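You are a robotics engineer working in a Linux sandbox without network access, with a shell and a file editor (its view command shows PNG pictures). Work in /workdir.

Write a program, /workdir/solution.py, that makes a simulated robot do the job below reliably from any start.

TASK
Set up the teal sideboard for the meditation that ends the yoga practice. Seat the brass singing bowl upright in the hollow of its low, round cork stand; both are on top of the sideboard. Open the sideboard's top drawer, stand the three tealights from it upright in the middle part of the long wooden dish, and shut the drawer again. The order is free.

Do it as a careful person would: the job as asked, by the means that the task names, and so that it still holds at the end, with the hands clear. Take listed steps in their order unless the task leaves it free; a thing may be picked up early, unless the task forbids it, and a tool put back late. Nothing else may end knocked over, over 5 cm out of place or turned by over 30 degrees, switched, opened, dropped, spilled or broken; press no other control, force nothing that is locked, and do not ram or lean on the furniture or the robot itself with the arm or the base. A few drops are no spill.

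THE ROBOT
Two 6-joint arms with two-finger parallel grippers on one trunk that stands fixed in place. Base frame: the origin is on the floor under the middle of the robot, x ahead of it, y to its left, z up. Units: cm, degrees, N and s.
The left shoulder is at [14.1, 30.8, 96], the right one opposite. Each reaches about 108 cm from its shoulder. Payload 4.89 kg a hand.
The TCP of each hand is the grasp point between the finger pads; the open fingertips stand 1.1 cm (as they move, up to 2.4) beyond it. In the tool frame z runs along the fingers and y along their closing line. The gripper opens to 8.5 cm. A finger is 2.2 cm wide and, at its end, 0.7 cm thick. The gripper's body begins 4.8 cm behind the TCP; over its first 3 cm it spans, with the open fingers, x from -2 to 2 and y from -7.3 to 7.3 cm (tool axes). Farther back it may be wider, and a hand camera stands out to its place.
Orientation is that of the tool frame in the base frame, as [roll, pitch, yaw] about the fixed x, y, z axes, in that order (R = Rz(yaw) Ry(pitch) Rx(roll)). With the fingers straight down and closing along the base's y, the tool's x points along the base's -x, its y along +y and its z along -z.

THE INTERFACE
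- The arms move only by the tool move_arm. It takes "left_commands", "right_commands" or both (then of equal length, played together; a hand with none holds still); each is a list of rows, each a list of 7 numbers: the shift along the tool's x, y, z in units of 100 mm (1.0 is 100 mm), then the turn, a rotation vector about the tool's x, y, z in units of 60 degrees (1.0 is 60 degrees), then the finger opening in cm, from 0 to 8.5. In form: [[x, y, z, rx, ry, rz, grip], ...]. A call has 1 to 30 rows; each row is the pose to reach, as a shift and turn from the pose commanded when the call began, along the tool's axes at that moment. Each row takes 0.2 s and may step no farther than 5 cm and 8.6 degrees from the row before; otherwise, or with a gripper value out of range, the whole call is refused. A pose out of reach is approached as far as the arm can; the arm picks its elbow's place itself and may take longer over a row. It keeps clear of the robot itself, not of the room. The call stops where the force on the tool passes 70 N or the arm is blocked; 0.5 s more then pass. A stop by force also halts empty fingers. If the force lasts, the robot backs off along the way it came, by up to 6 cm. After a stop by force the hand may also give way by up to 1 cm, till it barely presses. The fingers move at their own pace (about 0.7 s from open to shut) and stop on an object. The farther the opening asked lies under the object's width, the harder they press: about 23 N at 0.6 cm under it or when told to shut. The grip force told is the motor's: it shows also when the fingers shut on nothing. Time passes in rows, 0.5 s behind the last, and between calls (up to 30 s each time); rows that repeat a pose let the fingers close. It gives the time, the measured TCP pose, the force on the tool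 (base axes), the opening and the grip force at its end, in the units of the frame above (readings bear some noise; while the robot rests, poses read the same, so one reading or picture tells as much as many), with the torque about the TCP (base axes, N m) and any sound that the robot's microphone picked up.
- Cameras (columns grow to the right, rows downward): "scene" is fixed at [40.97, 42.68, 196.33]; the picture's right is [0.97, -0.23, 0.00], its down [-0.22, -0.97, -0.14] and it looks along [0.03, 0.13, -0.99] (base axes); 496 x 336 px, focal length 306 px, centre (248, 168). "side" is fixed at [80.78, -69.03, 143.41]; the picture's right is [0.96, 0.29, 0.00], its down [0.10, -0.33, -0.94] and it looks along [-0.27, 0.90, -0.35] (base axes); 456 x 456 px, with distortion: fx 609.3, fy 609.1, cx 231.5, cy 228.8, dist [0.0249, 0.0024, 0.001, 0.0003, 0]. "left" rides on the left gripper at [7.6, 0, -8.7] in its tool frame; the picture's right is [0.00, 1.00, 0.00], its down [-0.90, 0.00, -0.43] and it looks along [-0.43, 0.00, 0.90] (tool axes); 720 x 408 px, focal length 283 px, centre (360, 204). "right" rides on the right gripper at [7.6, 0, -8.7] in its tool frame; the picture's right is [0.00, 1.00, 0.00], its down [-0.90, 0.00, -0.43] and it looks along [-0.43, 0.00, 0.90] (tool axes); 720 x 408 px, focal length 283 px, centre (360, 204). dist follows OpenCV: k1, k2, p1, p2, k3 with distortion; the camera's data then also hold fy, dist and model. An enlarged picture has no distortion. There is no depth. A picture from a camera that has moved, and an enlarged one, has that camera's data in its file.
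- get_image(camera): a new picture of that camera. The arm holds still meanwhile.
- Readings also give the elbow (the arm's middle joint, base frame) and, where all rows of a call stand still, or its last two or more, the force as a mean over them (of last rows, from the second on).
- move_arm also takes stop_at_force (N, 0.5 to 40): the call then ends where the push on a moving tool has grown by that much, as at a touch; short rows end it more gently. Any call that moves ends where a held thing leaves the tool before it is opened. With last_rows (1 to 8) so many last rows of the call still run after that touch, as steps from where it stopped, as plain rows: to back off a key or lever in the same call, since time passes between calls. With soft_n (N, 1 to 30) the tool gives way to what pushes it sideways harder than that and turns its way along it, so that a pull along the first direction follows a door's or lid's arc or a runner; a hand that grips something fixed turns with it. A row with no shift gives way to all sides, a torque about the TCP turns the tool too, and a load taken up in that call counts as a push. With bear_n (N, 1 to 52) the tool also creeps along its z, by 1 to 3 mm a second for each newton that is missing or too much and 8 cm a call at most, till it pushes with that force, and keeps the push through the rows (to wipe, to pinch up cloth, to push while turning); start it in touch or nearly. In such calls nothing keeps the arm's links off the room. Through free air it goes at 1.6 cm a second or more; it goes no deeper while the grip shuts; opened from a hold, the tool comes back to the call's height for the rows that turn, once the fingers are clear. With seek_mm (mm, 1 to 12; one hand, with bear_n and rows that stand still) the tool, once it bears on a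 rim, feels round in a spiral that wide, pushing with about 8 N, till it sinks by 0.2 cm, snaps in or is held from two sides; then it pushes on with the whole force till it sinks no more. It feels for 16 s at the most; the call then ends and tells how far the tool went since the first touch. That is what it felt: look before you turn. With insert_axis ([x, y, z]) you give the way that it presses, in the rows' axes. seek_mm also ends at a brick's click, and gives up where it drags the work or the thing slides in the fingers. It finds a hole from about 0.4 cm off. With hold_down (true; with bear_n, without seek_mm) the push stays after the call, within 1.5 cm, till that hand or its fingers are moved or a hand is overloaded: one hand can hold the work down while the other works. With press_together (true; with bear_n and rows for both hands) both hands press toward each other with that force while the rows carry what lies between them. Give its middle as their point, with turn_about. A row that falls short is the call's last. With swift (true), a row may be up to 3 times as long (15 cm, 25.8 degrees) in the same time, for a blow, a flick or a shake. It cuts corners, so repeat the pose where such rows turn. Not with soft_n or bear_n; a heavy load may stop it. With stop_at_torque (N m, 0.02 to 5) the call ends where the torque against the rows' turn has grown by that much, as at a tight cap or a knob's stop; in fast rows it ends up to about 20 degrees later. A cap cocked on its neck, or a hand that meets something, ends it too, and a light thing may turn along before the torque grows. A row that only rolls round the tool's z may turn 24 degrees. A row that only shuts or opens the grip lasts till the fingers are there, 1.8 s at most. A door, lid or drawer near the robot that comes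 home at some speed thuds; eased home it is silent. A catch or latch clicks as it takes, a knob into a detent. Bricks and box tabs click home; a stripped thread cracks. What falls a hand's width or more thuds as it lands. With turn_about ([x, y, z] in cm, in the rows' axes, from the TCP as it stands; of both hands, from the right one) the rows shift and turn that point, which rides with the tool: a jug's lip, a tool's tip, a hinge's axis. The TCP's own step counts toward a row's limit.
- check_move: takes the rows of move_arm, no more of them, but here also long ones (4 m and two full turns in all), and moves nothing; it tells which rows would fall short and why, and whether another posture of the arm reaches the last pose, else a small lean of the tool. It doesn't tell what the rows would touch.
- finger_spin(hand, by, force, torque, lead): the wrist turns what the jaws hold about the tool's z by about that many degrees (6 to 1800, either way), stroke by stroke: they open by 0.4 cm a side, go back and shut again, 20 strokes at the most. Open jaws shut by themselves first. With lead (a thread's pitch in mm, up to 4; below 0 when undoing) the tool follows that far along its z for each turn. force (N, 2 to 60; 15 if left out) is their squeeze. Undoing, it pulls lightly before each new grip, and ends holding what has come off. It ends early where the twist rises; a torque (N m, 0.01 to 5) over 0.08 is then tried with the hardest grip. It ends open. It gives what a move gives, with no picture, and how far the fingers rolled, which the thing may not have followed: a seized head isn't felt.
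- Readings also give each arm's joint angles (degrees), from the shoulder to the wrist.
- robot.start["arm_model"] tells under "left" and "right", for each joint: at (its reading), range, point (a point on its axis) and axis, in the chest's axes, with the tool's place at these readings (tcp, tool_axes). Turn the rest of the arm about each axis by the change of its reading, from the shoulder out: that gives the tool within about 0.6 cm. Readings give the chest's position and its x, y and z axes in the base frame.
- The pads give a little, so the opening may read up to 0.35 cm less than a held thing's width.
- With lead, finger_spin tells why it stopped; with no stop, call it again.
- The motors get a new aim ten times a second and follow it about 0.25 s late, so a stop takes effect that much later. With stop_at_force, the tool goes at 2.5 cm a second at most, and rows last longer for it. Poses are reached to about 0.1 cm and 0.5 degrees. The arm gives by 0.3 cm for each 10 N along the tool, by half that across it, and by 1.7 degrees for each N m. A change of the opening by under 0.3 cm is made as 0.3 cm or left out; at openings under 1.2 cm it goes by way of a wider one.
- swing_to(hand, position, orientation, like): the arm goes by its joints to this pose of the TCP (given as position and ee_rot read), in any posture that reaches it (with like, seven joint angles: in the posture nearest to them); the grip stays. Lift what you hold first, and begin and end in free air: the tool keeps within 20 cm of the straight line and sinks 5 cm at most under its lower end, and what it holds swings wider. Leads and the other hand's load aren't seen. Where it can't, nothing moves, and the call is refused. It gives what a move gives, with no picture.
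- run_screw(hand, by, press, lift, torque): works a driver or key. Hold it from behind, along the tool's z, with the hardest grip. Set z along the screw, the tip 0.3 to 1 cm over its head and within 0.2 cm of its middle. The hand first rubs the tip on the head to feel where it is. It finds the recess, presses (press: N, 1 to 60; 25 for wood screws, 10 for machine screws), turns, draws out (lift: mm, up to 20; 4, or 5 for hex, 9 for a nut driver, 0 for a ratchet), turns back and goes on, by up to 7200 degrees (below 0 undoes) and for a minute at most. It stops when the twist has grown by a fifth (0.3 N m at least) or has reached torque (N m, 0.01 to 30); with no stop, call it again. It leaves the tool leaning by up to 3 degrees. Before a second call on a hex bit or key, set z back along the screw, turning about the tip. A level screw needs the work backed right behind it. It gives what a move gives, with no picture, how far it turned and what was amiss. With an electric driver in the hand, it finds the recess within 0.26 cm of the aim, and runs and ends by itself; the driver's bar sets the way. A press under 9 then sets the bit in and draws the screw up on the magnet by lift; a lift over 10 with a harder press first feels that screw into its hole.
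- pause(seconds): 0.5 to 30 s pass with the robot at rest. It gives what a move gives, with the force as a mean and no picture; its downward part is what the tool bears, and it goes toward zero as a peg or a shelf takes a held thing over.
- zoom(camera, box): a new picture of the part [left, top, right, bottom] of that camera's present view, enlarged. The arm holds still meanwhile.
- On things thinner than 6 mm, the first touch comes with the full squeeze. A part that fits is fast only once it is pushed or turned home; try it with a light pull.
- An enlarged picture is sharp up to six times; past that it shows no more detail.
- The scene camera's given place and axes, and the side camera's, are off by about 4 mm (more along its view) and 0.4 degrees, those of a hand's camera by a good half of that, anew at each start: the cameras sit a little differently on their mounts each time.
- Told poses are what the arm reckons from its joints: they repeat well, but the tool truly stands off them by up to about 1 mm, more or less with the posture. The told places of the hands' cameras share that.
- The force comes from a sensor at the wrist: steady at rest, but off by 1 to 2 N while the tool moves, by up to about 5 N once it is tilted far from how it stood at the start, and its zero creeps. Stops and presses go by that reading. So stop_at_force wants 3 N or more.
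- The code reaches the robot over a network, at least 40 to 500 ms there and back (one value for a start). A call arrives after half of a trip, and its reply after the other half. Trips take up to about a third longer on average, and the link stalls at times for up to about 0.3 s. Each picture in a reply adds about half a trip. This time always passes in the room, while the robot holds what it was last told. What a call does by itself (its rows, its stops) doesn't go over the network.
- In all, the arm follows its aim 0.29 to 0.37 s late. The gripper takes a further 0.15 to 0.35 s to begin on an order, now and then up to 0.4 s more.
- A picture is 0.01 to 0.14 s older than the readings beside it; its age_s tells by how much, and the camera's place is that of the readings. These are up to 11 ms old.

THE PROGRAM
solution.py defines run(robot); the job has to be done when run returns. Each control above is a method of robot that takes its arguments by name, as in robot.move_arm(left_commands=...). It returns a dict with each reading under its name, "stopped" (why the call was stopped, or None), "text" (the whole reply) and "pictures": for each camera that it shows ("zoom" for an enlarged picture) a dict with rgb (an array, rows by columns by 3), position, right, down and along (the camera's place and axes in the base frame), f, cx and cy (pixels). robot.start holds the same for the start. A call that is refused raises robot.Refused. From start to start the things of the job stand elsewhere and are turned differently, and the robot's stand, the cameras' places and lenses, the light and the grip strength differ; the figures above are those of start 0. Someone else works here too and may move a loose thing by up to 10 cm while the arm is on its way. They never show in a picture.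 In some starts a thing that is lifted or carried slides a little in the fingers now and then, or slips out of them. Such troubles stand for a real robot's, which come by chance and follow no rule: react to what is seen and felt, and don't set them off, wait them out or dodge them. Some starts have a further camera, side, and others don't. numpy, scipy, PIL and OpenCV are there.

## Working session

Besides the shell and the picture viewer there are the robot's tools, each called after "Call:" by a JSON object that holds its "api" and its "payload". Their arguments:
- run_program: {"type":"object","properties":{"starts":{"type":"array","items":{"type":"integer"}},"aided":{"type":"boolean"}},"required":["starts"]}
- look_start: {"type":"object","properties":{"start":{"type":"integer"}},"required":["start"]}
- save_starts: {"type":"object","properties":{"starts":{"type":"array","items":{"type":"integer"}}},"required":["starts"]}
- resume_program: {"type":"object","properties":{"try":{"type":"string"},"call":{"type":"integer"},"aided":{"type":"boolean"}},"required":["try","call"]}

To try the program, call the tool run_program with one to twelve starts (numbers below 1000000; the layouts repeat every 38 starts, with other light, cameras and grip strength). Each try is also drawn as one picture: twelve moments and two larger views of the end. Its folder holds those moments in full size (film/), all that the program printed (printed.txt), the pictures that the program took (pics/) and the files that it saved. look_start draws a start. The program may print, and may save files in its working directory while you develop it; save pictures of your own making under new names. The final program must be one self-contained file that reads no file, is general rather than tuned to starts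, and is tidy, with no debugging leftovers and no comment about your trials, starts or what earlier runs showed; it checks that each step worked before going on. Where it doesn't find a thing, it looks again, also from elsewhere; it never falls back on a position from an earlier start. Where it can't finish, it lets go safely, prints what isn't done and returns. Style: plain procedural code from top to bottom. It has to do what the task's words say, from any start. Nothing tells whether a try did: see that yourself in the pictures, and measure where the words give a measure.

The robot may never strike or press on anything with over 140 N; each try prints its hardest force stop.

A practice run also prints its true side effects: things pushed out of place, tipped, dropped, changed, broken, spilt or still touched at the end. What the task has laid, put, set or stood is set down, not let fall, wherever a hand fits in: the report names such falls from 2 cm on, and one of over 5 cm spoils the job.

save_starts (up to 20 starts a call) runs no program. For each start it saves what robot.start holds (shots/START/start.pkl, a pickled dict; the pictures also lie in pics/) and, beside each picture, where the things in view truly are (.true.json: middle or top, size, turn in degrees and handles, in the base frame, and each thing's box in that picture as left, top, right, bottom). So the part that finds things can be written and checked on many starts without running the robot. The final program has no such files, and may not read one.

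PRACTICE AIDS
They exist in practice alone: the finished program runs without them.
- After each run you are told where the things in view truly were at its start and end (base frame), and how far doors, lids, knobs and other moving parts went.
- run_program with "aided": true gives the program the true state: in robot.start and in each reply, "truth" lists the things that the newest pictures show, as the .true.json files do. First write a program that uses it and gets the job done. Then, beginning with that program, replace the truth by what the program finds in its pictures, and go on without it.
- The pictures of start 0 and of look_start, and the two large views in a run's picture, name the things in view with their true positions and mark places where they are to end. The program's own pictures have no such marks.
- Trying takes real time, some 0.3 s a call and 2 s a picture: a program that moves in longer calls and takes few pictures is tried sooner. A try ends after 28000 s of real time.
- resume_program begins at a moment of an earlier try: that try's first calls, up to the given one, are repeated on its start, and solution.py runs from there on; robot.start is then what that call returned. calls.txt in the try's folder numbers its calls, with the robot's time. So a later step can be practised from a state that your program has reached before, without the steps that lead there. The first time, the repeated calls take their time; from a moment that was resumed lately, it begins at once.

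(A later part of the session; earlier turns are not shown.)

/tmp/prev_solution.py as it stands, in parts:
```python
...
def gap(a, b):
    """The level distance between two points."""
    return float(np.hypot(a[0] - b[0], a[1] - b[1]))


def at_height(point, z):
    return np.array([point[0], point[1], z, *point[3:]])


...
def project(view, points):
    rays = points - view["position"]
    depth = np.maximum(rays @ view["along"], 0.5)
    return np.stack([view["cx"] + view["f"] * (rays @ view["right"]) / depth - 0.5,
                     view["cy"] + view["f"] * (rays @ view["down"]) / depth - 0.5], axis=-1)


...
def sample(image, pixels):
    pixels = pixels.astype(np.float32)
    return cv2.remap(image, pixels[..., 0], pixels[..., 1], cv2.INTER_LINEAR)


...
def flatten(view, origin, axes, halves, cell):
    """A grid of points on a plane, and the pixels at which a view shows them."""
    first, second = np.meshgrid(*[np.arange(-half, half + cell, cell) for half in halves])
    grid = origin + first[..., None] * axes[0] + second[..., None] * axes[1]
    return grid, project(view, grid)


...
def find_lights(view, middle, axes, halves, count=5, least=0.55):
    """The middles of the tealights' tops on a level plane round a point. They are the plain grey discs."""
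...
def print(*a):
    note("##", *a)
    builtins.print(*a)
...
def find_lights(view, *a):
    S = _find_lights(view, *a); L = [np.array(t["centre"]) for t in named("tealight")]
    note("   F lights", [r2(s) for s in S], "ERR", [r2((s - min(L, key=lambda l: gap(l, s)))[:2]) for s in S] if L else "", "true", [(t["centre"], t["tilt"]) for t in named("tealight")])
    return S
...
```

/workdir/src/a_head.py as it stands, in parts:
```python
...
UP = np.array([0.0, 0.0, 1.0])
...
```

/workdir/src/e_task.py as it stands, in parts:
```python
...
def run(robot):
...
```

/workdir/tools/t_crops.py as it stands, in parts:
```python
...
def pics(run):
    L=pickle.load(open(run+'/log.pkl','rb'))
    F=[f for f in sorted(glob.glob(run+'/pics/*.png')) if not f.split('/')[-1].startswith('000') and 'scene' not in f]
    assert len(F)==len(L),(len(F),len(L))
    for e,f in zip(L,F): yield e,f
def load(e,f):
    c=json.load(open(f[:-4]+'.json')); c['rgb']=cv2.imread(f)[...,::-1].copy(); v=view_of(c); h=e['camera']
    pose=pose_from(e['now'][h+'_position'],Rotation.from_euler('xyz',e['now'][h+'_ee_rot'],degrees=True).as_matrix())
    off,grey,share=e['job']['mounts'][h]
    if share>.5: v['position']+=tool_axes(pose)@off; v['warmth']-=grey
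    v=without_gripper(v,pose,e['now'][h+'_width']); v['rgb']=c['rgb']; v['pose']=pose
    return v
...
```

```bash
cd /workdir && cat src/b_geom.py src/d_motion.py src/d2_look.py
```

```text
# ---------------------------------------------------------------- geometry

def toward(angle):
    return np.array([np.cos(np.radians(angle)), np.sin(np.radians(angle)), 0.0])


def bearing(vector):
    return np.degrees(np.arctan2(vector[1], vector[0]))


def wrapped(angle):
    return (angle + 180.0) % 360.0 - 180.0


def gap(a, b):
    """The level distance between two points."""
    return float(np.hypot(a[0] - b[0], a[1] - b[1]))


def at_height(point, z):
    return np.array([point[0], point[1], z, *point[3:]])


def pose_at(position, heading, tilt=0.0):
    return np.array([*position, heading, tilt, 0.0])


def shifted(pose, shift):
    return np.concatenate([pose[:3] + shift, pose[3:]])


def tool_axes(pose):
    return Rotation.from_euler("ZYX", [pose[3], -pose[4], pose[5]], degrees=True).as_matrix() * [-1, 1, -1]


def backed(pose, way):
    return shifted(pose, -way * tool_axes(pose)[:, 2])


def pose_from(position, axes):
    heading, pitch, roll = Rotation.from_matrix(axes * [-1, 1, -1]).as_euler("ZYX", degrees=True)
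    return np.array([*position, heading, -pitch, roll])


def turned(pose, turn, pivot):
    """The pose after a turn (a rotation vector) about a pivot."""
    matrix = Rotation.from_rotvec(turn, degrees=True).as_matrix()
    return pose_from(pivot + matrix @ (pose[:3] - pivot), matrix @ tool_axes(pose))


def spot(job, depth, side, z):
    """A point given by its depth behind the shut drawer's knob and its way to the left of it."""
    return at_height(job["knob"] + depth * toward(job["yaw"]) + side * toward(job["yaw"] + 90), z)


def depth_of(job, point):
    return (np.asarray(point)[..., :3] - job["knob"]) @ toward(job["yaw"])


def side_of(job, point):
    return (np.asarray(point)[..., :3] - job["knob"]) @ toward(job["yaw"] + 90)


# ---------------------------------------------------------------- reach and clearance

def arm_measures(start, hand):
    """The lengths that decide what an arm reaches, from the robot's own model."""
    model = start["arm_model"][hand]
    base, shoulder, _, elbow, inner, middle, outer = np.array(model["point"])
    across = np.array(model["axis"][1])
    roll_axis = np.array(model["axis"][6])
    wrist = outer + ((middle - outer) @ roll_axis) * roll_axis
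    links = [np.linalg.norm(np.cross(b - a, across)) for a, b in ((shoulder, elbow), (elbow, inner), (inner, wrist))]
    return {"base": base + start["chest position"], "offset": (wrist - base) @ across, "span": links[0] + links[1],
            "wrist": links[2], "tool": np.linalg.norm(np.array(model["tcp"]) - wrist)}


def posture(job, hand, pose):
    """How much reach the arm has to spare at a pose, the bearing of the arm and the roll of its wrist."""
    arm, axes = job["arms"][hand], tool_axes(pose)
    wrist = pose[:3] - arm["tool"] * axes[:, 2] - arm["base"]
    plane = bearing(wrist) - np.degrees(np.arcsin(np.clip(arm["offset"] / np.hypot(*wrist[:2]), -1, 1)))
    across = toward(plane + 90)
    link = np.cross(axes[:, 2], across)
    link /= np.linalg.norm(link)
    spare = arm["span"] - np.linalg.norm(wrist - arm["offset"] * across - arm["wrist"] * link)
    twist = np.degrees(np.arctan2(np.cross(link, axes[:, 0]) @ axes[:, 2], -link @ axes[:, 0]))
    return spare, plane, twist


def reachable(job, hand, pose, margin=0.4):
    spare, _, twist = posture(job, hand, pose)
    return spare >= margin and abs(twist) <= 167


def lean_for(job, hand, pose, spare=0.4):
    """The turn back toward the shoulder (a rotation vector) that brings a pose within reach."""
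    axis = toward(bearing(pose[:3] - job["arms"][hand]["base"]) - 90)
    for lean in np.arange(0.0, 30.0, 1.0):
        if posture(job, hand, turned(pose, lean * axis, pose[:3]))[0] >= spare:
            break
    return lean * axis


def leaned(job, hand, pose):
    return turned(pose, lean_for(job, hand, pose), pose[:3])


def unwound(job, hand, pose):
    """The same pose, with its heading counted the way the wrist turns to it."""
    _, plane, twist = posture(job, hand, pose)
    return pose + [0, 0, 0, 360 * round((plane + twist - pose[3]) / 360), 0, 0]


def passable(job, hand, poses):
    """Whether the arm reaches all of these poses without unwinding its wrist between them."""
    return all(reachable(job, hand, pose, 0.8) for pose in poses) and np.ptp([unwound(job, hand, pose)[3] for pose in poses]) < 90


def fingertip(opening):
    """How far the fingertips stand beyond the TCP; they swing out as they close."""
    return np.sqrt(5.75 ** 2 - (opening / 2 - 0.57) ** 2) - 3.32


def hand_boxes(opening):
    """The gripper as boxes (x from, x to, y from, y to, z from, z to) in the tool frame."""
    half, tip = opening / 2, fingertip(opening)
    finger = [(-1.1, 1.1, half, half + 0.75, tip - 3.8, tip),
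              (-1.1, 1.1, half, half + 1.25, tip - 4.2, tip - 0.7),
              (-1.4, 1.4, half, half + 3.2, tip - 5.8, tip - 4.2),
              (-1.9, 1.9, min(half, 0.5), half + 1.4, -8.0, tip - 4.2),
              (-0.8, 0.8, half + 1.8, (half + 10.1) / 2, -5.6, tip - 5.0),
              (-0.8, 0.8, 3.0, 6.9, -8.6, -5.6)]
    other = [(x0, x1, -y1, -y0, z0, z1) for x0, x1, y0, y1, z0, z1 in finger]
    return finger + other + [(-1.9, 1.9, -4.2, 4.2, -9.5, -4.6)]


def hand_points(opening):
    """Points all over the gripper, its cable box, its camera and the wrist, in the tool frame."""
    boxes = hand_boxes(opening) + [(-5.6, -3.4, -1.7, 1.7, -12.2, -7.8), (6.3, 9.9, -2.3, 2.3, -11.6, -7.8)]
    points = []
    for box in boxes:
        grids = [np.linspace(low, high, 2 + int((high - low) / 1.3)) for low, high in zip(box[::2], box[1::2])]
        points += list(product(*grids))
    points += [(3.9 if z > -19 else 6.0) * toward(a) + z * UP for a in range(0, 360, 30) for z in np.arange(-9.3, -25, -1.7)]
    return np.array(points)


def block(centre, angle, half_length, half_width, radius, top):
    """An upright obstacle whose ground plan is a rectangle grown by a radius."""
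    return centre[0], centre[1], angle, half_length, half_width, radius, top


def distances(points, blocks):
    """How far each point is from the nearest block; below zero inside one."""
    nearest = np.full(points.shape[:-1], np.inf)
    for x, y, angle, half_length, half_width, radius, top in blocks:
        flat = points[..., :2] - (x, y)
        along = np.abs(flat @ toward(angle)[:2]) - half_length
        across = np.abs(flat @ toward(angle + 90)[:2]) - half_width
        aside = np.hypot(np.maximum(along, 0), np.maximum(across, 0)) + np.minimum(np.maximum(along, across), 0) - radius
        above = points[..., 2] - top
        nearest = np.minimum(nearest, np.where((aside > 0) & (above > 0), np.hypot(aside, above), np.maximum(aside, above)))
    return nearest


def clearance(pose, points, blocks):
    return float(distances(pose[:3] + points @ tool_axes(pose).T, blocks).min())


def arm_clearance(job, hand, pose, points, blocks):
    """The clearance of the hand and of the wrist's housings behind it."""
    arm, along = job["arms"][hand], tool_axes(pose)[:, 2]
    link = np.cross(along, toward(posture(job, hand, pose)[1] + 90))
    housings = pose[:3] - arm["tool"] * along + np.outer((2, -4, -arm["wrist"]), link / np.linalg.norm(link))
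    return min(clearance(pose, points, blocks), distances(housings, blocks).min() - 5.5)


def furniture_blocks(job):
    """The sideboard, the mirror and the drawer. Floors lie 1 cm low, as fingertips work close over them."""
    yaw, front = job["yaw"], -job["opened"]
    blocks = [block(spot(job, 20.2, 0, 0), yaw, 20, 70, 0, TOP_Z - 1),
              block(spot(job, 0.5, 0, 0), yaw, 0.3, 70, 0, TOP_Z),
              block(spot(job, FRAME_DEPTH + 20, 0, 0), yaw, 20, 70, 0, 200),
              block(spot(job, front + 3.15, 0, 0), yaw, 0.8, 14.2, 0, 86.0),
              block(spot(job, front + 4.0, 0, 0), yaw, 0.6, 14.0, 0, 83.9),
              block(spot(job, front + 17, 0, 0), yaw, 13, 14.0, 0, DRAWER_FLOOR_Z - 1)]
    return blocks + [block(spot(job, front + 17, side * (DRAWER_HALF_WIDTH + 0.5), 0), yaw, 13, 0.5, 0, 83.9) for side in (-1, 1)]


def dish_block(dish):
    return block(dish, dish[3], 13.6, 0, 4.6, DISH_RIM_Z)


def dish_blocks(dish):
    """The dish's long walls, their inner slopes and its two ends."""
    along, across = toward(dish[3]), toward(dish[3] + 90)
    blocks = []
    for side in (-1, 1):
        blocks += [block(dish[:3] + side * 4.0 * across, dish[3], 13, 0, 0.55, DISH_RIM_Z),
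                   block(dish[:3] + side * 3.4 * across, dish[3], 13, 0, 0.7, DISH_FLOOR_Z + 0.8),
                   block(dish[:3] + side * 14.6 * along, dish[3], 0, 0, 3.7, DISH_RIM_Z)]
    return blocks


def bowl_blocks(job):
    return [block(job["bowl"], 0, 0, 0, BOWL_RADIUS, job["bowl"][2] + 0.2)]


def room_blocks(job, lights=()):
    """All that the hand has to keep clear of, with the given tealights."""
    blocks = furniture_blocks(job) + dish_blocks(job["dish"]) + bowl_blocks(job)
    blocks += [block(job["stand"], 0, 0, 0, STAND_RADIUS, STAND_RIM_Z - 1)]
    return blocks + [block(light, 0, 0, 0, LIGHT_RADIUS, light[2]) for light in lights]

# ---------------------------------------------------------------- moving

def where(job, hand):
    axes = Rotation.from_euler("xyz", job["now"][hand + "_ee_rot"], degrees=True).as_matrix()
    return pose_from(job["now"][hand + "_position"], axes)


def row_to(start, pose, opening):
    axes = tool_axes(start)
    turn = Rotation.from_matrix(axes.T @ tool_axes(pose)).as_rotvec(degrees=True)
    return [float(value) for value in (*(axes.T @ (pose[:3] - start[:3]) / 10), *(turn / 60), opening)]


def send(robot, job, hand, rows, **options):
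    """Plays rows on one arm; False where the call was stopped."""
    job["now"] = robot.move_arm(**{hand + "_commands": rows}, **options)
    job["opening"][hand] = rows[-1][6]
    return not job["now"]["stopped"]


def move(robot, job, hand, goal, opening=None, pace=4.0, **options):
    """Goes straight to a pose, easing in and out, at most a pace a row. False where a touch ended it."""
    opening = job["opening"][hand] if opening is None else opening
    start, goal = unwound(job, hand, where(job, hand)), unwound(job, hand, goal)
    way = goal - start
    length = max(np.linalg.norm(way[:3]) / pace, (np.abs(way[3]) + np.abs(way[4:]).sum() / 2) / 7, np.abs(way[4:]).sum() / 7)
    if length > 23:
        return all(move(robot, job, hand, pose, opening, pace, **options) for pose in (start + way / 2, goal))
    count = int(np.ceil(length)) + (1 if "stop_at_force" in options else 3)
    ramp = 1 if "stop_at_force" in options else 4
    speeds = np.minimum(np.minimum(np.arange(count, 0, -1), np.arange(1, count + 1)), ramp)
    rows = [row_to(start, start + share * way, opening) for share in np.cumsum(speeds) / speeds.sum()]
    if not send(robot, job, hand, rows, **options):
        if "stop_at_force" not in options:
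            raise Setback(f"the {hand} arm was stopped: {job['now']['stopped']}")
        return False
    if "soft_n" not in options and np.linalg.norm(where(job, hand)[:3] - goal[:3]) > 1.0 + np.linalg.norm(way[:3]) / 50:
        raise Setback(f"the {hand} arm does not reach")
    return True


def grip(robot, job, hand, opening):
    """Opens or shuts the fingers and gives the width at which they came to rest."""
    send(robot, job, hand, [[0.0] * 6 + [opening]] * 2)
    return job["now"][hand + "_width"]


def rise(robot, job, hand, height):
    pose = where(job, hand)
    if pose[2] < height - 0.5:
        move(robot, job, hand, leaned(job, hand, at_height(pose, height)), pace=2.5)


def travel(robot, job, hand, goal, opening=None, height=CROSSING_Z):
    """Rises, crosses and comes down to a pose. Wide turns are made in front of the sideboard."""
    rise(robot, job, hand, height)
    start, over = where(job, hand), leaned(job, hand, at_height(goal, max(goal[2], height)))
    turn = np.abs(unwound(job, hand, over) - unwound(job, hand, start))[3:].max()
    if turn > 40:
        if depth_of(job, start) > 0:
            move(robot, job, hand, shifted(start, -(depth_of(job, start) + 4) * toward(job["yaw"])))
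        if depth_of(job, over) > 0:
            move(robot, job, hand, shifted(over, -(depth_of(job, over) + 4) * toward(job["yaw"])), opening)
    move(robot, job, hand, over, opening)
    if goal[2] < height:
        move(robot, job, hand, goal, pace=2.5)


def rest_pose(job, hand):
    """Where an arm waits: high up on its own side, clear of the sideboard and of the other arm."""
    pose = pose_at([49.0, 67.0 if hand == "left" else -67.0, 125.0], 0)
    return shifted(pose, -max(depth_of(job, pose) + 10, 0) * toward(job["yaw"]))


def rest(robot, job, hand):
    pose, goal = where(job, hand), rest_pose(job, hand)
    if np.linalg.norm(pose[:3] - goal[:3]) > 3:
        rise(robot, job, hand, CROSSING_Z)
        if depth_of(job, pose) > 0:
            move(robot, job, hand, shifted(at_height(where(job, hand), max(pose[2], 112)), -(depth_of(job, pose) + 4) * toward(job["yaw"])))
        move(robot, job, hand, goal)


def other_hand(hand):
    return "left" if hand == "right" else "right"


def work_with(robot, job, hand):
    """Makes room for one hand by sending the other to rest."""
    rest(robot, job, other_hand(hand))
    job["hand"] = hand
    return hand


def nearest_hand(job, *points):
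    return min(HANDS, key=lambda hand: sum(gap(job["arms"][hand]["base"], point) for point in points))


def set_down(robot, job, hand, lowest):
    """Lowers what the hand holds until it touches; False where nothing was felt down to a height."""
    return not move(robot, job, hand, at_height(where(job, hand), lowest), pace=0.15, stop_at_force=3.5)


def holding(job, hand):
    return job["held"] is not None and job["now"][hand + "_width"] > (LIGHT_HELD if job["held"] == "light" else BOWL_HELD)


def release(robot, job, hand):
    """Opens the fingers no wider than they must, and takes the hand out from under the top and up."""
    opening = BOWL_OPENING if job["held"] == "bowl" else LIGHT_OPENING - 0.3
    if job["opening"][hand] < 3:
        grip(robot, job, hand, opening)
    job["held"], pose = None, where(job, hand)
    if pose[2] < TOP_Z and depth_of(job, pose) > -3:
        move(robot, job, hand, shifted(pose, -(depth_of(job, pose) + 4) * toward(job["yaw"])), pace=1.0)
    move(robot, job, hand, shifted(where(job, hand), 2 * UP), pace=1.0)
    rise(robot, job, hand, CROSSING_Z)


def touch_pose(point, heading, tilt, roll=0.0):
    """The pose that has the lowest edge of the shut fingertips at a point."""
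    pose = np.array([*point, heading, tilt, roll])
    axes = tool_axes(pose)
    return shifted(pose, axes @ [*(np.sign(axes[2, :2].round(2)) * (1.1, 0.7)), -fingertip(0.0)])


def drag(robot, job, hand, pose, shift):
    """Presses the shut fingertips lightly on a thing and draws it over its ground."""
    move(robot, job, hand, at_height(pose, where(job, hand)[2]), 0.0)
    move(robot, job, hand, shifted(pose, 1.0 * UP), pace=0.5, stop_at_force=4)
    if not set_down(robot, job, hand, pose[2] - 0.6) or where(job, hand)[2] > pose[2] + 0.7:
        raise Setback("the fingertips did not come down on the thing to be drawn")
    move(robot, job, hand, shifted(where(job, hand), -0.13 * UP))
    move(robot, job, hand, shifted(where(job, hand), shift), pace=0.4, stop_at_force=12)
    move(robot, job, hand, shifted(where(job, hand), 3 * UP), pace=1.0)


# ---------------------------------------------------------------- looking

def look(robot, job, hand):
    """What a hand's camera shows now, with its mount and its colour cast corrected and its own gripper blanked."""
    view, pose, width = view_of(robot.get_image(camera=hand)["pictures"][hand]), where(job, hand), job["now"][hand + "_width"]
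    if job["mounts"][hand][2] < 0.7 and width > 8.3:
        job["mounts"][hand] = mount_error(view, pose)
    offset, grey, share = job["mounts"][hand]
    if share > 0.5:
        view["position"] += tool_axes(pose) @ offset
        view["warmth"] -= grey
    return without_gripper(view, pose, width)


def overview(robot, job, hand, side):
    """A look at the sideboard's top from high over its front edge."""
    travel(robot, job, hand, leaned(job, hand, pose_at(spot(job, 0, side, OVERVIEW_Z), job["yaw"], 18)), None if job["held"] else 8.5)
    return look(robot, job, hand)


def locate(robot, job, hand, name, view):
    """Notes where the dish, the stand or the bowl is and gives the view that showed it. Only overviews tell of a new place."""
    for side in (None, *OVERVIEW_SIDES):
        view = view if side is None else overview(robot, job, hand, side)
        state = find_on_top(view, job, name)
        if state is not None and (side is not None or gap(state, job.get(name, state)) < 4):
            job[name] = state
            return view
    raise Setback(f"the {name} is not to be seen")


def confirm(robot, job, hand, name, tolerance):
    """Looks afresh at a thing that the hand is about to work on; it has to be near its known place."""
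    known, view = job[name], look(robot, job, hand)
    if locate(robot, job, hand, name, view) is not view or gap(known, job[name]) > tolerance:
        raise Setback(f"the {name} is not where it was")


def survey(robot, job):
    """Finds the sideboard's front and the things on its top."""
    _, job["knob"], job["yaw"] = find_front(view_of(robot.get_image(camera="scene")["pictures"]["scene"]))
    hand = work_with(robot, job, nearest_hand(job, spot(job, 0, 25, 0)))
    for side in (OVERVIEW_SIDES[0], *OVERVIEW_SIDES):
        guess, view = job["knob"], overview(robot, job, hand, side)
        score, knob, yaw = find_front(view)
        if score > 0.06:
            job["knob"], job["yaw"] = knob, yaw
            if gap(guess, knob) < 8:
                for name in ("dish", "bowl", "stand"):
                    locate(robot, job, hand, name, view)
                return
    raise Setback("the sideboard is not to be seen")
```

```bash
cd /workdir && cat src/c1_see.py src/c2_find.py src/x_log.py src/x_drop.py tools/t_crops.py; ls runs | grep 031
```

```text
# ---------------------------------------------------------------- pictures

def project(view, points):
    rays = points - view["position"]
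    depth = np.maximum(rays @ view["along"], 0.5)
    return np.stack([view["cx"] + view["f"] * (rays @ view["right"]) / depth - 0.5,
                     view["cy"] + view["f"] * (rays @ view["down"]) / depth - 0.5], axis=-1)


def pixels_of(view, point, length):
    """How many pixels a length at a point covers."""
    return length * float(view["f"]) / max((point[:3] - view["position"]) @ view["along"], 1.0)


def sample(image, pixels):
    pixels = pixels.astype(np.float32)
    return cv2.remap(image, pixels[..., 0], pixels[..., 1], cv2.INTER_LINEAR)


def view_of(picture):
    """A picture with its camera, its warmth (red against blue) and its brightness, both as logarithms."""
    view = {key: np.array(picture[key], dtype=float) for key in ("position", "right", "down", "along", "f", "cx", "cy")}
    red, green, blue = np.moveaxis(cv2.GaussianBlur(picture["rgb"].astype(np.float32), (0, 0), 0.7) + 6, -1, 0)
    return {**view, "warmth": np.log(red / blue), "brightness": np.log(red + green + blue), "free": np.ones_like(red)}


def from_tool(view, pose):
    """A hand camera's view in the frame of its own tool."""
    axes = tool_axes(pose)
    return {**view, "position": (view["position"] - pose[:3]) @ axes, **{key: view[key] @ axes for key in ("right", "down", "along")}}


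def blanked(view, patches):
    """The view without the convex patches that some sets of pixels span."""
    hidden = np.zeros(view["free"].shape, np.uint8)
    for pixels in patches:
        cv2.fillConvexPoly(hidden, cv2.convexHull(pixels.astype(np.int32)), 1)
    return {**view, "free": view["free"] * (1 - cv2.dilate(hidden, np.ones((5, 5), np.uint8)))}


def without_gripper(view, pose, opening):
    own = from_tool(view, pose)
    return blanked(view, [project(own, np.array(list(product(box[0:2], box[2:4], box[4:6])))) for box in hand_boxes(opening)])


def rings(*levels, power=2.0):
    """A convex shape made of level rings (height, half length, half width); a higher power makes them boxier."""
    angles = np.linspace(0, 2 * np.pi, 90, endpoint=False)
    unit = [np.sign(wave) * np.abs(wave) ** (2 / power) for wave in (np.cos(angles), np.sin(angles))]
    return np.concatenate([np.column_stack([a * unit[0], b * unit[1], np.full(90, z)]) for z, a, b in levels])


def rotation_of(state):
    return Rotation.from_rotvec([state[4], state[5], 0], degrees=True) * Rotation.from_euler("z", state[3], degrees=True)


def placed(points, state):
    """A shape's points at a state [x, y, z, angle, tip about x, tip about y]."""
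    return rotation_of(state).apply(points) + state[:3]


def outline(view, shapes, state):
    """Points of the shapes that lie on their outlines in a view, and the outward directions there."""
    points, outward = [], []
    for shape in shapes:
        pixels = project(view, placed(shape, state))
        hull = cv2.convexHull(pixels.astype(np.float32), returnPoints=False)[:, 0]
        hull = np.append(hull, hull[0])
        steps = np.diff(pixels[hull], axis=0)
        way = np.concatenate([[0], np.cumsum(np.linalg.norm(steps, axis=1))])
        marks = (np.arange(100) + 0.5) / 100 * way[-1]
        points.append(np.column_stack([np.interp(marks, way, column) for column in shape[hull].T]))
        across = steps[np.searchsorted(way, marks) - 1] @ [[0, -1], [1, 0]]
        outward.append(across / np.linalg.norm(across, axis=1, keepdims=True))
    return np.concatenate(points), np.concatenate(outward)


def fit_outline(view, image, shapes, guess, spread, reach, contrast, slack=0.24):
    """Lays the shapes' outlines on the edges where an image falls off outward by some contrast.

    The spread tells how far each part of the state may stray from the guess, the reach how many pixels
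    far the first edges are sought, the slack how true the shapes are. Gives the state, the share of the
    outline in view, and the share of that which lies on an edge.
    """
    guess, spread = np.array(guess, dtype=float), np.array(spread, dtype=float)
    change, close = np.zeros(6), np.clip(pixels_of(view, placed(shapes[0], guess).mean(axis=0), slack), 1.3, 3.0)
    for width in (reach, reach * 0.6, reach * 0.35, 3.0, 2.0, 1.5 * close):
        state = guess + change * spread
        points, outward = outline(view, shapes, state)
        pixels = project(view, placed(points, state))
        steps = np.arange(-np.ceil(width) - 1.5, np.ceil(width) + 1.6, 0.25)
        lines = pixels[:, None] + steps[:, None] * outward[:, None]
        values, free = sample(image, lines), sample(view["free"], lines) > 0.99
        falls = (values[:, :-12] - values[:, 12:]) * free[:, :-12] * free[:, 12:]
        best = np.argmax(falls * np.exp(-0.5 * (steps[6:-6] / max(width, 2.0)) ** 2), axis=1)
        shown = free[:, len(steps) // 2]
        edges = shown & (falls[np.arange(len(best)), best] > contrast) & (best > 0) & (best < falls.shape[1] - 1)
        if edges.sum() < 12:
            return state, shown.mean(), 0.0
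        targets = pixels + steps[6:-6][best, None] * outward

        def misses(change):
            off = ((project(view, placed(points[edges], guess + change * spread)) - targets[edges]) * outward[edges]).sum(axis=1)
            scale = max(width / 4, 0.6)
            return np.concatenate([np.sign(off) * np.sqrt(np.log1p((off / scale) ** 2)), change])

        change = least_squares(misses, change, method="lm", max_nfev=100).x
    return guess + change * spread, shown.mean(), (np.abs(steps[6:-6][best[edges]]) < close).sum() / shown.sum()


def mount_error(view, pose):
    """Judges a hand's camera by the pale strips on the wide open fingers.

    Gives how far it sits off its told place (tool frame), the warmth at which it shows grey, and how well the strips fit.
    """
    own = from_tool(view, pose)
    strips = [np.array(list(product([1.1], side * np.array(STRIP_Y), STRIP_Z))) for side in (-1, 1)]
    middle = np.array([[1.1, side * np.mean(STRIP_Y), z] for side in (-1, 1) for z in np.linspace(-1.8, -0.4, 6)])
    aside = np.sign(middle[:, 1:2]) * [0, 0.45, 0]
    shifts = np.array(list(product(np.arange(-0.7, 0.71, 0.07), np.arange(-0.6, 0.61, 0.06), [0])))
    inside, *beside = [sample(own["brightness"], project(own, shifts[:, None] + points)) for points in (middle, middle - aside, middle + aside)]
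    shift = shifts[np.argmax(np.minimum(inside - np.maximum(*beside), 0.4).mean(axis=1))]
    lengthwise = np.arange(-1.4, -3.8, -0.02)
    profile = sample(own["brightness"], project(own, middle[::6, None] * [1, 1, 0] + shift + lengthwise[:, None] * UP)).mean(axis=0)
    shift[2] = lengthwise[np.argmax(profile < profile[:15].mean() - 0.4 * (profile[:15].mean() - np.percentile(profile, 25)))] - STRIP_Z[0]
    state, _, share = fit_outline(own, own["brightness"], strips, [*shift, 0, 0, 0], [0.3, 0.3, 0.1, 0, 0, 0], 4, 0.05, 0.0)
    return -state[:3], float(sample(own["warmth"], project(own, middle[None] + state[:3])).mean()), share


def flatten(view, origin, axes, halves, cell):
    """A grid of points on a plane, and the pixels at which a view shows them."""
    first, second = np.meshgrid(*[np.arange(-half, half + cell, cell) for half in halves])
    grid = origin + first[..., None] * axes[0] + second[..., None] * axes[1]
    return grid, project(view, grid)


def mean_under(values, free, kernel):
    """The mean of the values in view under a kernel at each place, and how much of the kernel is in view."""
    kernel = kernel.astype(np.float32) / kernel.sum()
    total, shown = [cv2.filter2D(layer, -1, kernel, borderType=cv2.BORDER_CONSTANT) for layer in (values * free, free)]
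    return total / np.maximum(shown, 0.05), shown


def likely_places(view, image, ring, origin, axes, halves, angles, band, count):
    """The places and angles on a plane at which an image is highest inside a ring as against just outside."""
    cell, size = band / 3, np.abs(ring[:, :2]).max() + band
    grid, pixels = flatten(view, origin, axes, np.add(halves, size), cell)
    values, free = sample(image, pixels), sample(view["free"], pixels)
    margin, scores = int(size / cell), []
    for angle in angles:
        body = np.zeros((2 * margin + 3, 2 * margin + 3), np.uint8)
        cv2.fillConvexPoly(body, np.round((placed(ring, [0, 0, 0, angle, 0, 0])[:, :2] / cell + margin + 1) * 16).astype(np.int32), 1, shift=4)
        brush = cv2.getStructuringElement(cv2.MORPH_ELLIPSE, (7, 7))
        inside, shown = mean_under(values, free, body - cv2.erode(body, brush))
        outside, _ = mean_under(values, free, cv2.dilate(body, brush) - body)
        scores.append(((inside - outside) * np.clip(2.5 * shown - 0.5, 0, 1))[margin:-margin, margin:-margin])
    grid, score, best = grid[margin:-margin, margin:-margin], np.max(scores, axis=0), np.argmax(scores, axis=0)
    places = []
    while len(places) < count and score.max() > 0.04:
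        peak = np.unravel_index(np.argmax(score), score.shape)
        places.append(np.array([*grid[peak], angles[best[peak]] + bearing(axes[0]), 0, 0]))
        score[np.linalg.norm(grid - grid[peak], axis=-1) < 3] = 0
    return places


def best_fits(view, image, shape, places, spread, reach, contrast=0.12):
    """The places at which a shape's outline really shows, refined, the best first."""
    fits = [fit_outline(view, image, [shape], place, spread, np.clip(pixels_of(view, place, reach), 4, 25), contrast) for place in places]
    return [(state, share) for state, shown, share in sorted(fits, key=lambda fit: -fit[2]) if shown > 0.25 and share > 0.55]


def level_axes(job):
    return toward(job["yaw"]), toward(job["yaw"] + 90)


def tint(view):
    """Wood, cork and the knob are warmer than the teal paint. Weighted by the light, warmth keeps its edges where shadows fall."""
    light = np.exp(view["brightness"])
    return np.clip(2 * np.tanh(view["warmth"] / 2) * light / cv2.GaussianBlur(light, (0, 0), 8), -1.5, 1.5)


def brassy(view):
    """Brass is warm even where it mirrors the dark."""
    return np.clip(view["warmth"], -0.8, 1.0)


def plain(view):
    """The tops of the tealights are greyer and brighter than the wood round them."""
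    return 0.4 * view["brightness"] - np.minimum(np.abs(view["warmth"]), 0.8)


def shape_of(name):
    """The outline rings of a thing, counted down from the middle of its top."""
    if name == "dish":
        return rings((0, 18.15, 4.63), (-1.5, 17.35, 4.45), (-3.05, 15.6, 4.03), power=2.5)
    if name == "stand":
        return rings((-0.5, 6.12, 6.12), (0, 5.4, 5.4), (-2, 5.8, 5.8))
    return rings((0, 7.62, 7.62), (-1.6, 7.66, 7.66), (-3.2, 7.66, 7.66), (-4.7, 6.95, 6.95), (-5.9, 5.6, 5.6))


def find_on_top(view, job, name):
    """The state of the dish, the stand or the bowl, sought where it was and then all over the top; None if it does not show."""
    z, spread = {"dish": (DISH_RIM_Z, [1, 1, 0, 3, 0, 0]), "stand": (STAND_RIM_Z, [1, 1, 0, 0, 0, 0]),
                 "bowl": (TOP_Z + BOWL_HEIGHT, [1, 1, 0.5, 0, 3, 3])}[name]
    if name == "stand":
        view = blanked(view, [project(view, placed(shape_of(other), job[other])) for other in ("dish", "bowl") if other in job])
    image, shape, contrast = brassy(view) if name == "bowl" else tint(view), shape_of(name), 0.08 if name == "dish" else 0.12
    fits = best_fits(view, image, shape, [job[name]], spread, 1.0, contrast) if name in job else []
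    if not fits or fits[0][1] < 0.75:
        angles = np.arange(-90, 90, 4.0) if name == "dish" else [-job["yaw"]]
        sunk = 3.0 if name == "bowl" else 0.0
        places = likely_places(view, image, shape[:90] * (1 + sunk / 20), spot(job, 19, 10, z - sunk), level_axes(job), (16, 55), angles, 1.0, 4)
        fits += best_fits(view, image, shape, [at_height(place, z) for place in places], spread, 1.0 + sunk / 2, contrast)
    if not fits:
        return None
    state = max(fits, key=lambda fit: fit[1])[0]
    if name in job:
        state[3] = job[name][3] + wrapped(2 * (state[3] - job[name][3])) / 2
    return state


def find_knob(view, job, near, halves):
    """The middle of the top drawer's knob, sought on the sideboard's front round a point; None if it does not show."""
    heights = np.linspace(-0.98, 0.98, 11)
    shape = rings(*[(KNOB_RADIUS * up, KNOB_RADIUS * wide, wide) for up, wide in zip(heights, np.sqrt(1 - heights ** 2))])
    places = likely_places(view, tint(view), rings((0, KNOB_RADIUS, KNOB_RADIUS)), near, (toward(job["yaw"] + 90), UP), halves, [0.0], 0.5, 4)
    for place in places:
        place[:3] = view["position"] + (place[:3] - view["position"]) * (KNOB_Z - view["position"][2]) / (place[2] - view["position"][2])
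    fits = best_fits(view, tint(view), shape, places, [1, 1, 0, 0, 0, 0], 0.6)
    return fits[0][0][:3] if fits else None


def find_lights(view, middle, axes, halves, count=5, least=0.55):
    """The middles of the tealights' tops on a level plane round a point. They are the plain grey discs."""
    image, top = plain(view), rings((0, LIGHT_RADIUS, LIGHT_RADIUS))
    places = likely_places(view, image, top, middle, axes, halves, [0.0], 0.6, count)
    lights = []
    for state, share in best_fits(view, image, top, places, [1, 1, 0, 0, 0, 0], 0.6):
        pixels = project(view, placed(top * 0.6, state))[None]
        free = sample(view["free"], pixels) > 0.99
        grey = free.any() and abs(np.median(sample(view["warmth"], pixels)[free])) < 0.28
        if grey and share > least and all(gap(state, light) > 3 for light in lights):
            lights.append(state[:3])
    return lights


def find_front(view):
    """Where the sideboard stands, by the lace runner along the front of its dark teal top: a first guess of the knob, and the yaw."""
    cell, length, width = 0.8, 108, 8.6
    grid, pixels = flatten(view, np.array([70.0, 0.0, TOP_Z]), np.eye(3), (75, 130), cell)
    free, warmth, brightness = [sample(view[key], pixels) for key in ("free", "warmth", "brightness")]
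    warmth, brightness = warmth - np.median(warmth[free > 0.5]), brightness - np.median(brightness[free > 0.5])
    pattern = sample(np.sqrt(np.maximum(cv2.cornerMinEigenVal(np.exp(view["brightness"]), 5, 1), 0)), pixels)
    pattern = cv2.morphologyEx(np.clip(pattern / np.median(pattern[free > 0.5]) / 3 - 0.3, 0, 1), cv2.MORPH_OPEN, np.ones((5, 5)))
    lace = pattern * np.exp(-(warmth / 0.4) ** 2) * np.clip(2 * brightness + 1, 0, 1)
    teal = np.clip(-warmth / 0.5, 0, 1) * np.clip(-2 * brightness, 0, 1)
    first, second = np.meshgrid(*[np.arange(-85, 86) * cell] * 2)
    within_reach = (np.abs(grid[..., 0] - 70) < 28) & (np.abs(grid[..., 1]) < 60)
    best = (0.0, np.array([55.0, 0.0, KNOB_Z]), 0.0)
    for yaw in np.arange(-60, 60.1, 1.0):
        depth, side = (first * toward(angle)[0] + second * toward(angle)[1] for angle in (yaw, yaw + 90))
        runner, behind = (np.abs(depth) < width / 2) & (np.abs(side) < length / 2), (np.abs(depth - 18) < 12) & (np.abs(side) < length / 2)
        around = (np.abs(depth) < width / 2 + 3) & (np.abs(side) < length / 2 + 10) & ~runner
        (inside, shown), (outside, _), (paint, _) = mean_under(lace, free, runner), mean_under(lace, free, around), mean_under(teal, free, behind)
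        score = (inside - outside) * np.minimum(paint, 0.3) * np.sqrt(np.maximum(shown, 0)) * within_reach
        peak = np.unravel_index(np.argmax(score), score.shape)
        if score[peak] > best[0]:
            best = (score[peak], at_height(grid[peak] - 5.7 * toward(yaw) + 2.5 * toward(yaw + 90), KNOB_Z), yaw)
    return best


def find_opening(view, job):
    """How far the drawer stands open, by its teal front as seen from above; None if that does not show."""
    front = np.array(list(product((2.35, 3.95), (-14.2, 14.2), (83.9, 86.0))))
    guesses = [np.array([*spot(job, -opened, 0, 0), job["yaw"], 0, 0]) for opened in np.arange(DRAWER_TRAVEL, 3, -1.0)]
    fits = [fit_outline(view, -view["warmth"], [front], guess, [0.7, 0.7, 0, 0, 0, 0], 10, 0.12) for guess in guesses]
    state, shown, share = max(fits, key=lambda fit: fit[1] * fit[2])
    return -depth_of(job, state) if shown * share > 0.55 else None

# ================= development logging
import pickle, builtins, inspect as _inspect
LOG = []
TRACE = open("trace.txt", "w")
CALLS = [0]
TRUTH = [[]]
def note(*a):
    builtins.print(*a, file=TRACE, flush=True)
def print(*a):
    note("##", *a)
    builtins.print(*a)
def r2(a): return np.round(a, 2).tolist()
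_send = send
def send(robot, job, hand, rows, **options):
    ok = _send(robot, job, hand, rows, **options)
    n = job["now"]; CALLS[0] += 1
    p = where(job, hand)
    uv = (round(float(depth_of(job, p)), 2), round(float(side_of(job, p)), 2)) if "knob" in job else ""
    note(CALLS[0], "t", n["t"], hand[0], len(rows), r2(p), "uv", uv, "F", n[hand + "_ft_force"], "w", n[hand + "_width"], options, n["stopped"] or "", *[l for l in n["text"].split("\n") if "reach" in l or "sound" in l.lower() or "heard" in l])
    return ok
class Spy:
    def __init__(self, robot): self.robot = robot
    def get_image(self, camera):
        self.reply = self.robot.get_image(camera=camera)
        return self.reply
_look = look
def look(robot, job, hand):
    spy = Spy(robot); view = _look(spy, job, hand); CALLS[0] += 1
    TRUTH[0] = spy.reply.get("truth", [])
    tag = "/".join(f.function for f in _inspect.stack()[1:3])
    LOG.append(pickle.loads(pickle.dumps(dict(tag=tag, camera=hand, truth=TRUTH[0], t=spy.reply.get("t"), call=CALLS[0],
               now={k: v for k, v in job["now"].items() if k not in ("pictures", "truth", "arm_model")}, job={k: v for k, v in job.items() if k != "now"}))))
    pickle.dump(LOG, open("log.pkl", "wb"))
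    note(CALLS[0], "look", tag)
    return view
def named(name): return [t for t in TRUTH[0] if t["name"] == name]
_find_on_top, _find_knob, _find_lights, _find_front = find_on_top, find_knob, find_lights, find_front
def find_on_top(view, job, name):
    s = _find_on_top(view, job, name); t = named({"dish": "long dish", "stand": "bowl ring", "bowl": "singing bowl"}[name])
    err = ""
    if s is not None and t:
        e = s[:2] - (t[0]["centre"] if name == "bowl" else t[0]["top"])[:2]
        err = r2([e @ toward(s[3])[:2], e @ toward(s[3] + 90)[:2], wrapped(2 * (s[3] - t[0]["yaw"])) / 2]) if name == "dish" else r2(e)
        if name == "bowl": err = (err, t[0]["centre"][2], t[0]["tilt"])
    note("   F", name, None if s is None else r2(s), "ERR", err)
    return s
def find_knob(view, job, *a):
    s = _find_knob(view, job, *a); t = named("top drawer of the sideboard")
    note("   F knob", None if s is None else r2(s), "ERR", r2(s - t[0]["handles"][0]) if t and s is not None else "")
    return s
def find_lights(view, *a):
    S = _find_lights(view, *a); L = [np.array(t["centre"]) for t in named("tealight")]
    note("   F lights", [r2(s) for s in S], "ERR", [r2((s - min(L, key=lambda l: gap(l, s)))[:2]) for s in S] if L else "", "true", [(t["centre"], t["tilt"]) for t in named("tealight")])
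    return S
def find_front(view):
    r = _find_front(view); note("   F front", round(float(r[0]), 3), r2(r[1]), r[2]); return r

# ================= forced drops
_send2 = send
DROP = {"light": 0, "bowl": 0, "count": 0, "last": None, "seed": None}
PLANS = {"light": [(0, 2), (0, 8), (1, 3), (2, 3), (2, 8), (5, 2)], "bowl": [(2, 2), (3, 2), (4, 8), (4, -3)]}
def send(robot, job, hand, rows, **options):
    if DROP["seed"] is None: DROP["seed"] = int(abs(robot.start["pictures"]["scene"]["position"][0]) * 100)
    kind = job["held"]
    if kind is None:
        DROP["count"] = 0; DROP["last"] = None
        return _send2(robot, job, hand, rows, **options)
    if DROP["last"] is None:
        DROP["last"] = kind; DROP[kind] += 1
    n = DROP["count"]; DROP["count"] += 1
    if kind == "bowl": n = 2 + len([1 for _ in range(DROP.setdefault("carry", 0))]) if options.get("stop_at_force") == 12 else -1
    if kind == "bowl" and n >= 0: DROP["carry"] += 1
    k = DROP[kind]
    at, row = PLANS[kind][(DROP["seed"] + k // 2) % len(PLANS[kind])]
    if k in ((1, 3, 5) if kind == "light" else (1,)) and n == at:
        keep = rows[0][6]; row = min(row, len(rows) - 1) % len(rows)
        rows = [r if i < row else r[:6] + [4.8 if kind == "light" else 2.5] for i, r in enumerate(rows)][:row + 4]
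        rows += [rows[-1]] * 3
        options.pop("stop_at_force", None)
        _send2(robot, job, hand, rows, **options)
        _send2(robot, job, hand, [[0.0] * 6 + [keep]] * 2)
        print("FORCED DROP", kind, at, row, r2(where(job, hand)[:3]))
        raise Setback("dropped")
    return _send2(robot, job, hand, rows, **options)
"""crops of tealights by true tilt"""
import sys,pickle,glob,json,numpy as np,cv2,re
exec(''.join(open('/workdir/src/'+f).read() for f in ('a_head.py','b_geom.py','c1_see.py','c2_find.py')))
def pics(run):
    L=pickle.load(open(run+'/log.pkl','rb'))
    F=[f for f in sorted(glob.glob(run+'/pics/*.png')) if not f.split('/')[-1].startswith('000') and 'scene' not in f]
    assert len(F)==len(L),(len(F),len(L))
    for e,f in zip(L,F): yield e,f
def load(e,f):
    c=json.load(open(f[:-4]+'.json')); c['rgb']=cv2.imread(f)[...,::-1].copy(); v=view_of(c); h=e['camera']
    pose=pose_from(e['now'][h+'_position'],Rotation.from_euler('xyz',e['now'][h+'_ee_rot'],degrees=True).as_matrix())
    off,grey,share=e['job']['mounts'][h]
    if share>.5: v['position']+=tool_axes(pose)@off; v['warmth']-=grey
    v=without_gripper(v,pose,e['now'][h+'_width']); v['rgb']=c['rgb']; v['pose']=pose
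    return v
if __name__=='__main__':
    G={0:[],90:[],180:[]}
    for run in sorted(glob.glob('runs/031*')):
        for e,f in pics(run):
            if not e['tag'].startswith(('light_near','look_into')): continue
            v=None
            for t in e['truth']:
                if t['name']!='tealight': continue
                v=v or load(e,f); c=np.array(t['centre']); p=project(v,c); r=pixels_of(v,c,3.2)
                if not(r<p[0]<720-r and r<p[1]<408-r) or r<22: continue
                crop=cv2.resize(v['rgb'][int(p[1]-r):int(p[1]+r),int(p[0]-r):int(p[0]+r)],(130,130),interpolation=cv2.INTER_CUBIC)
                G[int(round(t['tilt']/90))*90].append(crop)
    rows=[]
    for k,g in G.items():
        print(k,len(g)); g=[g[i] for i in np.linspace(0,len(g)-1,20).astype(int)]; rows+=[np.hstack(g[:10]),np.hstack(g[10:])]
    cv2.imwrite('/tmp/crops.png',(255*(np.vstack(rows)/255)**0.8).astype(np.uint8)[...,::-1])
031_start102
031_start106
031_start108
031_start109
031_start110
031_start111
```

```bash
cd /workdir && python3 tools/t_crops.py && cat tools/t_drops.py | head -40 && python3 tools/t_drops.py 2>&1 | cut -c1-200 | head -60; python3 - <<'E'
import pickle
s=pickle.load(open('/workdir/shots/'+sorted(__import__('os').listdir('/workdir/shots'))[0]+'/start.pkl','rb'))
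print(s['arm_model']['right']['range'], s['arm_model']['right']['at'])
E
```

```text
0 200
90 30
180 58
import sys,re,glob,numpy as np,pickle
for run in sorted(sum([glob.glob(a) for a in sys.argv[1:]],[])):
    L=open(run+'/trace.txt').read().split('\n'); k=pickle.load(open(run+'/log.pkl','rb'))[-1]['job']['knob']
    print(run)
    for i,l in enumerate(L):
        if 'FORCED DROP light' in l:
            after=[x for x in L[i:] if 'F lights' in x][:2]
            S={(tuple(np.round(np.array(c)-[k[0]-24,k[1],0],0).tolist()),t) for x in after for c,t in eval(x.split('true ')[1])}
            print('  ',l[15:26],sorted(S))
        if 'FORCED DROP bowl' in l:
            print('  ',l[15:26],[x[4:].strip() for x in L[i:] if 'F bowl' in x][:1])
[[-170.0, 170.0], [-95.0, 112.0], [0.0, 0.0], [2.0, 164.0], [-66.0, 273.0], [-170.0, 170.0], [-175.0, 175.0]] [41.9, 10.8, 0.0, 63.04, 73.83, 90.01, 41.84]
```

View /tmp/crops.png

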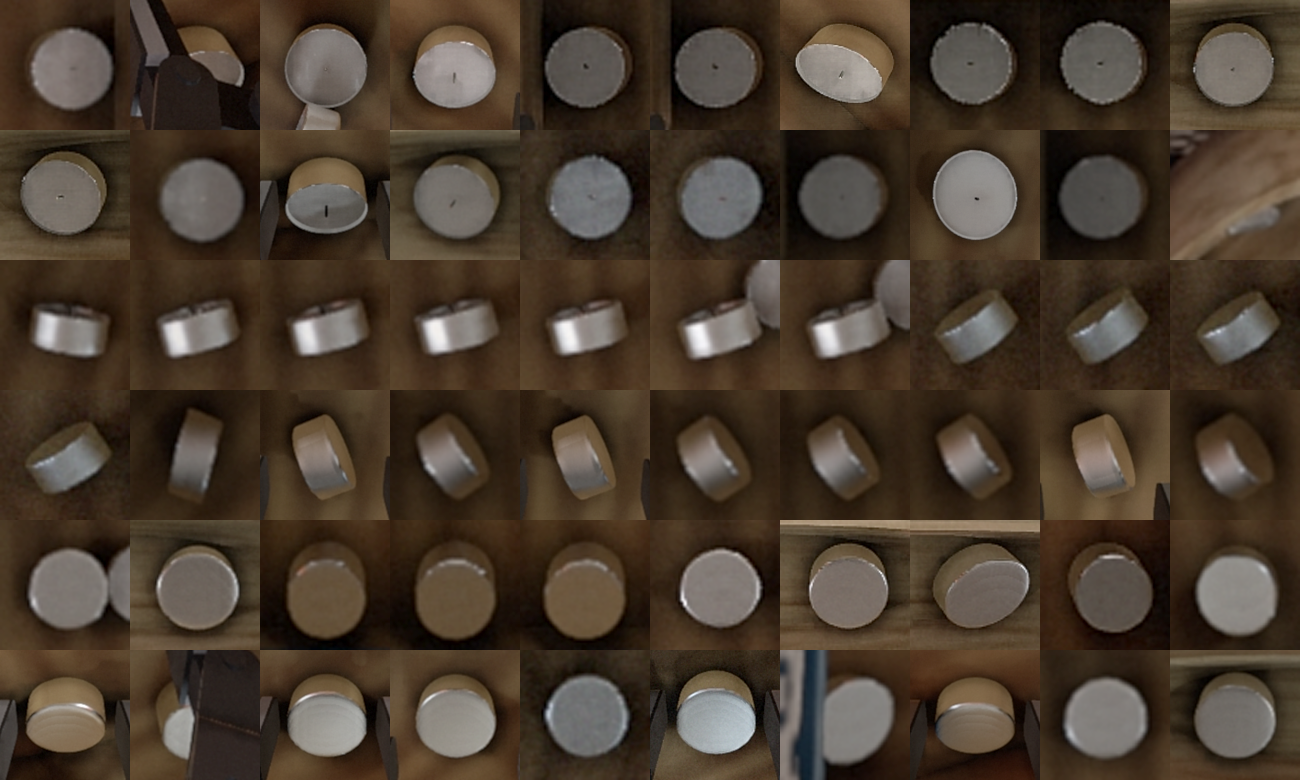

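```bash
cd /workdir && ls -d runs/*/ | sed 's/_start.*//' | sort | uniq -c | tail -14; cat > tools/t_wick.py <<'E'
import sys; sys.argv=sys.argv[:1]+sys.argv[1:]
src=open('/workdir/tools/t_crops.py').read().split("if __name__")[0]; exec(src)
import os
from multiprocessing import Pool
def wick(view, light):
    _, pixels = flatten(view, light + 0.2*UP, np.eye(3), (0.9, 0.9), 0.05)
    patch = sample(view["brightness"], pixels)
    return cv2.morphologyEx(patch, cv2.MORPH_BLACKHAT, np.ones((9, 9))).max()
def one(run):
    out=[]
    try: P=list(pics(run))
    except Exception as x: return out
    for e,f in P:
        if not e['tag'].startswith('light_near'): continue
        h=e['camera']; tcp=np.array(e['now'][h+'_position'])
        T=[t for t in e['truth'] if t['name']=='tealight']
        if not T: continue
        t=min(T,key=lambda t:gap(t['centre'],tcp))
        try: v=load(e,f)
        except Exception as x: continue
        c=np.array(t['centre']); top=at_height(c,c[2]+0.75)
        s=find_lights(v,top,np.eye(3)[:2],(1.5,1.5),1)
        out.append((run[5:],round(t['tilt']),round(tcp[2]-top[2],1),bool(s),round(float(wick(v,s[0] if s else top)),3)))
    return out
if __name__=='__main__':
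    runs=[r for a in sys.argv[1:] for r in sorted(glob.glob(a)) if os.path.exists(r+'/log.pkl')]
    R=sum(Pool(os.cpu_count()).map(one,runs),[])
    for near in (True,False):
        for tilt in (0,180,90):
            S=sorted([r for r in R if abs(r[1]-tilt)<30 and (r[2]<2.5)==near],key=lambda r:r[4])
            print('near' if near else 'far',tilt,len(S),'found',sum(r[3] for r in S))
            if S: print('  ',[(r[0],r[4]) for r in (S[:6] if tilt==0 else S[::-1][:8])], 'median',S[len(S)//2][4])
E
nproc; time python3 tools/t_wick.py 'runs/02[6-9]*' 'runs/03*'
```

```text
      8 runs/020
      2 runs/021
      1 runs/022
      1 runs/023
      4 runs/024
      8 runs/025
     12 runs/026
      1 runs/027
      1 runs/028
     12 runs/029
      8 runs/030
      6 runs/031
     10 runs/032
     12 runs/033
2
near 0 155 found 155
   [('031_start110', 0.142), ('033_start310', 0.209), ('033_start307', 0.217), ('026_start98', 0.232), ('030_start112', 0.232), ('029_start105', 0.305)] median 0.958
near 180 8 found 6
   [('031_start102', 0.074), ('031_start111', 0.07), ('031_start110', 0.07), ('031_start109', 0.067), ('031_start106', 0.06), ('031_start109', 0.058), ('031_start109', 0.056), ('031_start111', 0.033)] median 0.067
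near 90 0 found 0
far 0 158 found 157
   [('029_start89', 0.143), ('029_start99', 0.144), ('026_start98', 0.15), ('033_start313', 0.16), ('033_start308', 0.199), ('031_start109', 0.2)] median 0.716
far 180 9 found 9
   [('031_start111', 5.909), ('031_start109', 0.057), ('031_start111', 0.055), ('031_start110', 0.05), ('031_start102', 0.045), ('031_start106', 0.036), ('031_start109', 0.035), ('031_start109', 0.033)] median 0.045
far 90 8 found 3
   [('031_start102', 1.393), ('031_start102', 0.881), ('031_start111', 0.826), ('031_start111', 0.779), ('031_start102', 0.758), ('031_start111', 0.52), ('031_start110', 0.474), ('031_start110', 0.309)] median 0.779
real	0m9.788s
user	0m17.783s
sys	0m0.506s
```

```bash
cd /workdir && cat > tools/t_wick2.py <<'E'
exec(open('/workdir/tools/t_wick.py').read().split("def one")[0])
def one(run):
    out=[]
    try: P=list(pics(run))
    except Exception as x: return out
    for e,f in P:
        if not e['tag'].startswith('light_near'): continue
        h=e['camera']; tcp=np.array(e['now'][h+'_position'])
        T=[t for t in e['truth'] if t['name']=='tealight']
        if not T: continue
        t=min(T,key=lambda t:gap(t['centre'],tcp))
        c=np.array(t['centre']); top=at_height(c,c[2]+0.75)
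        if tcp[2]-top[2]>2.5: continue
        v=load(e,f)
        s=find_lights(v,top,np.eye(3)[:2],(1.5,1.5),1)
        p=project(v,top); r=55
        crop=cv2.resize(v['rgb'][int(p[1]-r):int(p[1]+r),int(p[0]-r):int(p[0]+r)],(160,160),interpolation=cv2.INTER_CUBIC)
        out.append((round(t['tilt']),float(wick(v,s[0] if s else top)),crop))
    return out
if __name__=='__main__':
    runs=[r for a in sys.argv[1:] for r in sorted(glob.glob(a)) if os.path.exists(r+'/log.pkl')]
    R=sum(Pool(2).map(one,runs),[])
    U=sorted([r for r in R if r[0]<30],key=lambda r:r[1]); D=[r for r in R if r[0]>150]
    print(len(U),[round(u[1],2) for u in U[:16]])
    rows=[np.hstack([u[2] for u in U[:8]]),np.hstack([u[2] for u in U[8:16]]),np.hstack([u[2] for u in D[:8]])]
    cv2.imwrite('/tmp/crops.png',(255*(np.vstack(rows)/255)**0.8).astype(np.uint8)[...,::-1])
E
python3 tools/t_wick2.py 'runs/01*' 'runs/02*' 'runs/03*' 2>&1 | tail -5
```

```text
196 [0.14, 0.21, 0.22, 0.23, 0.23, 0.24, 0.26, 0.27, 0.28, 0.3, 0.31, 0.31, 0.31, 0.31, 0.32, 0.32]
```

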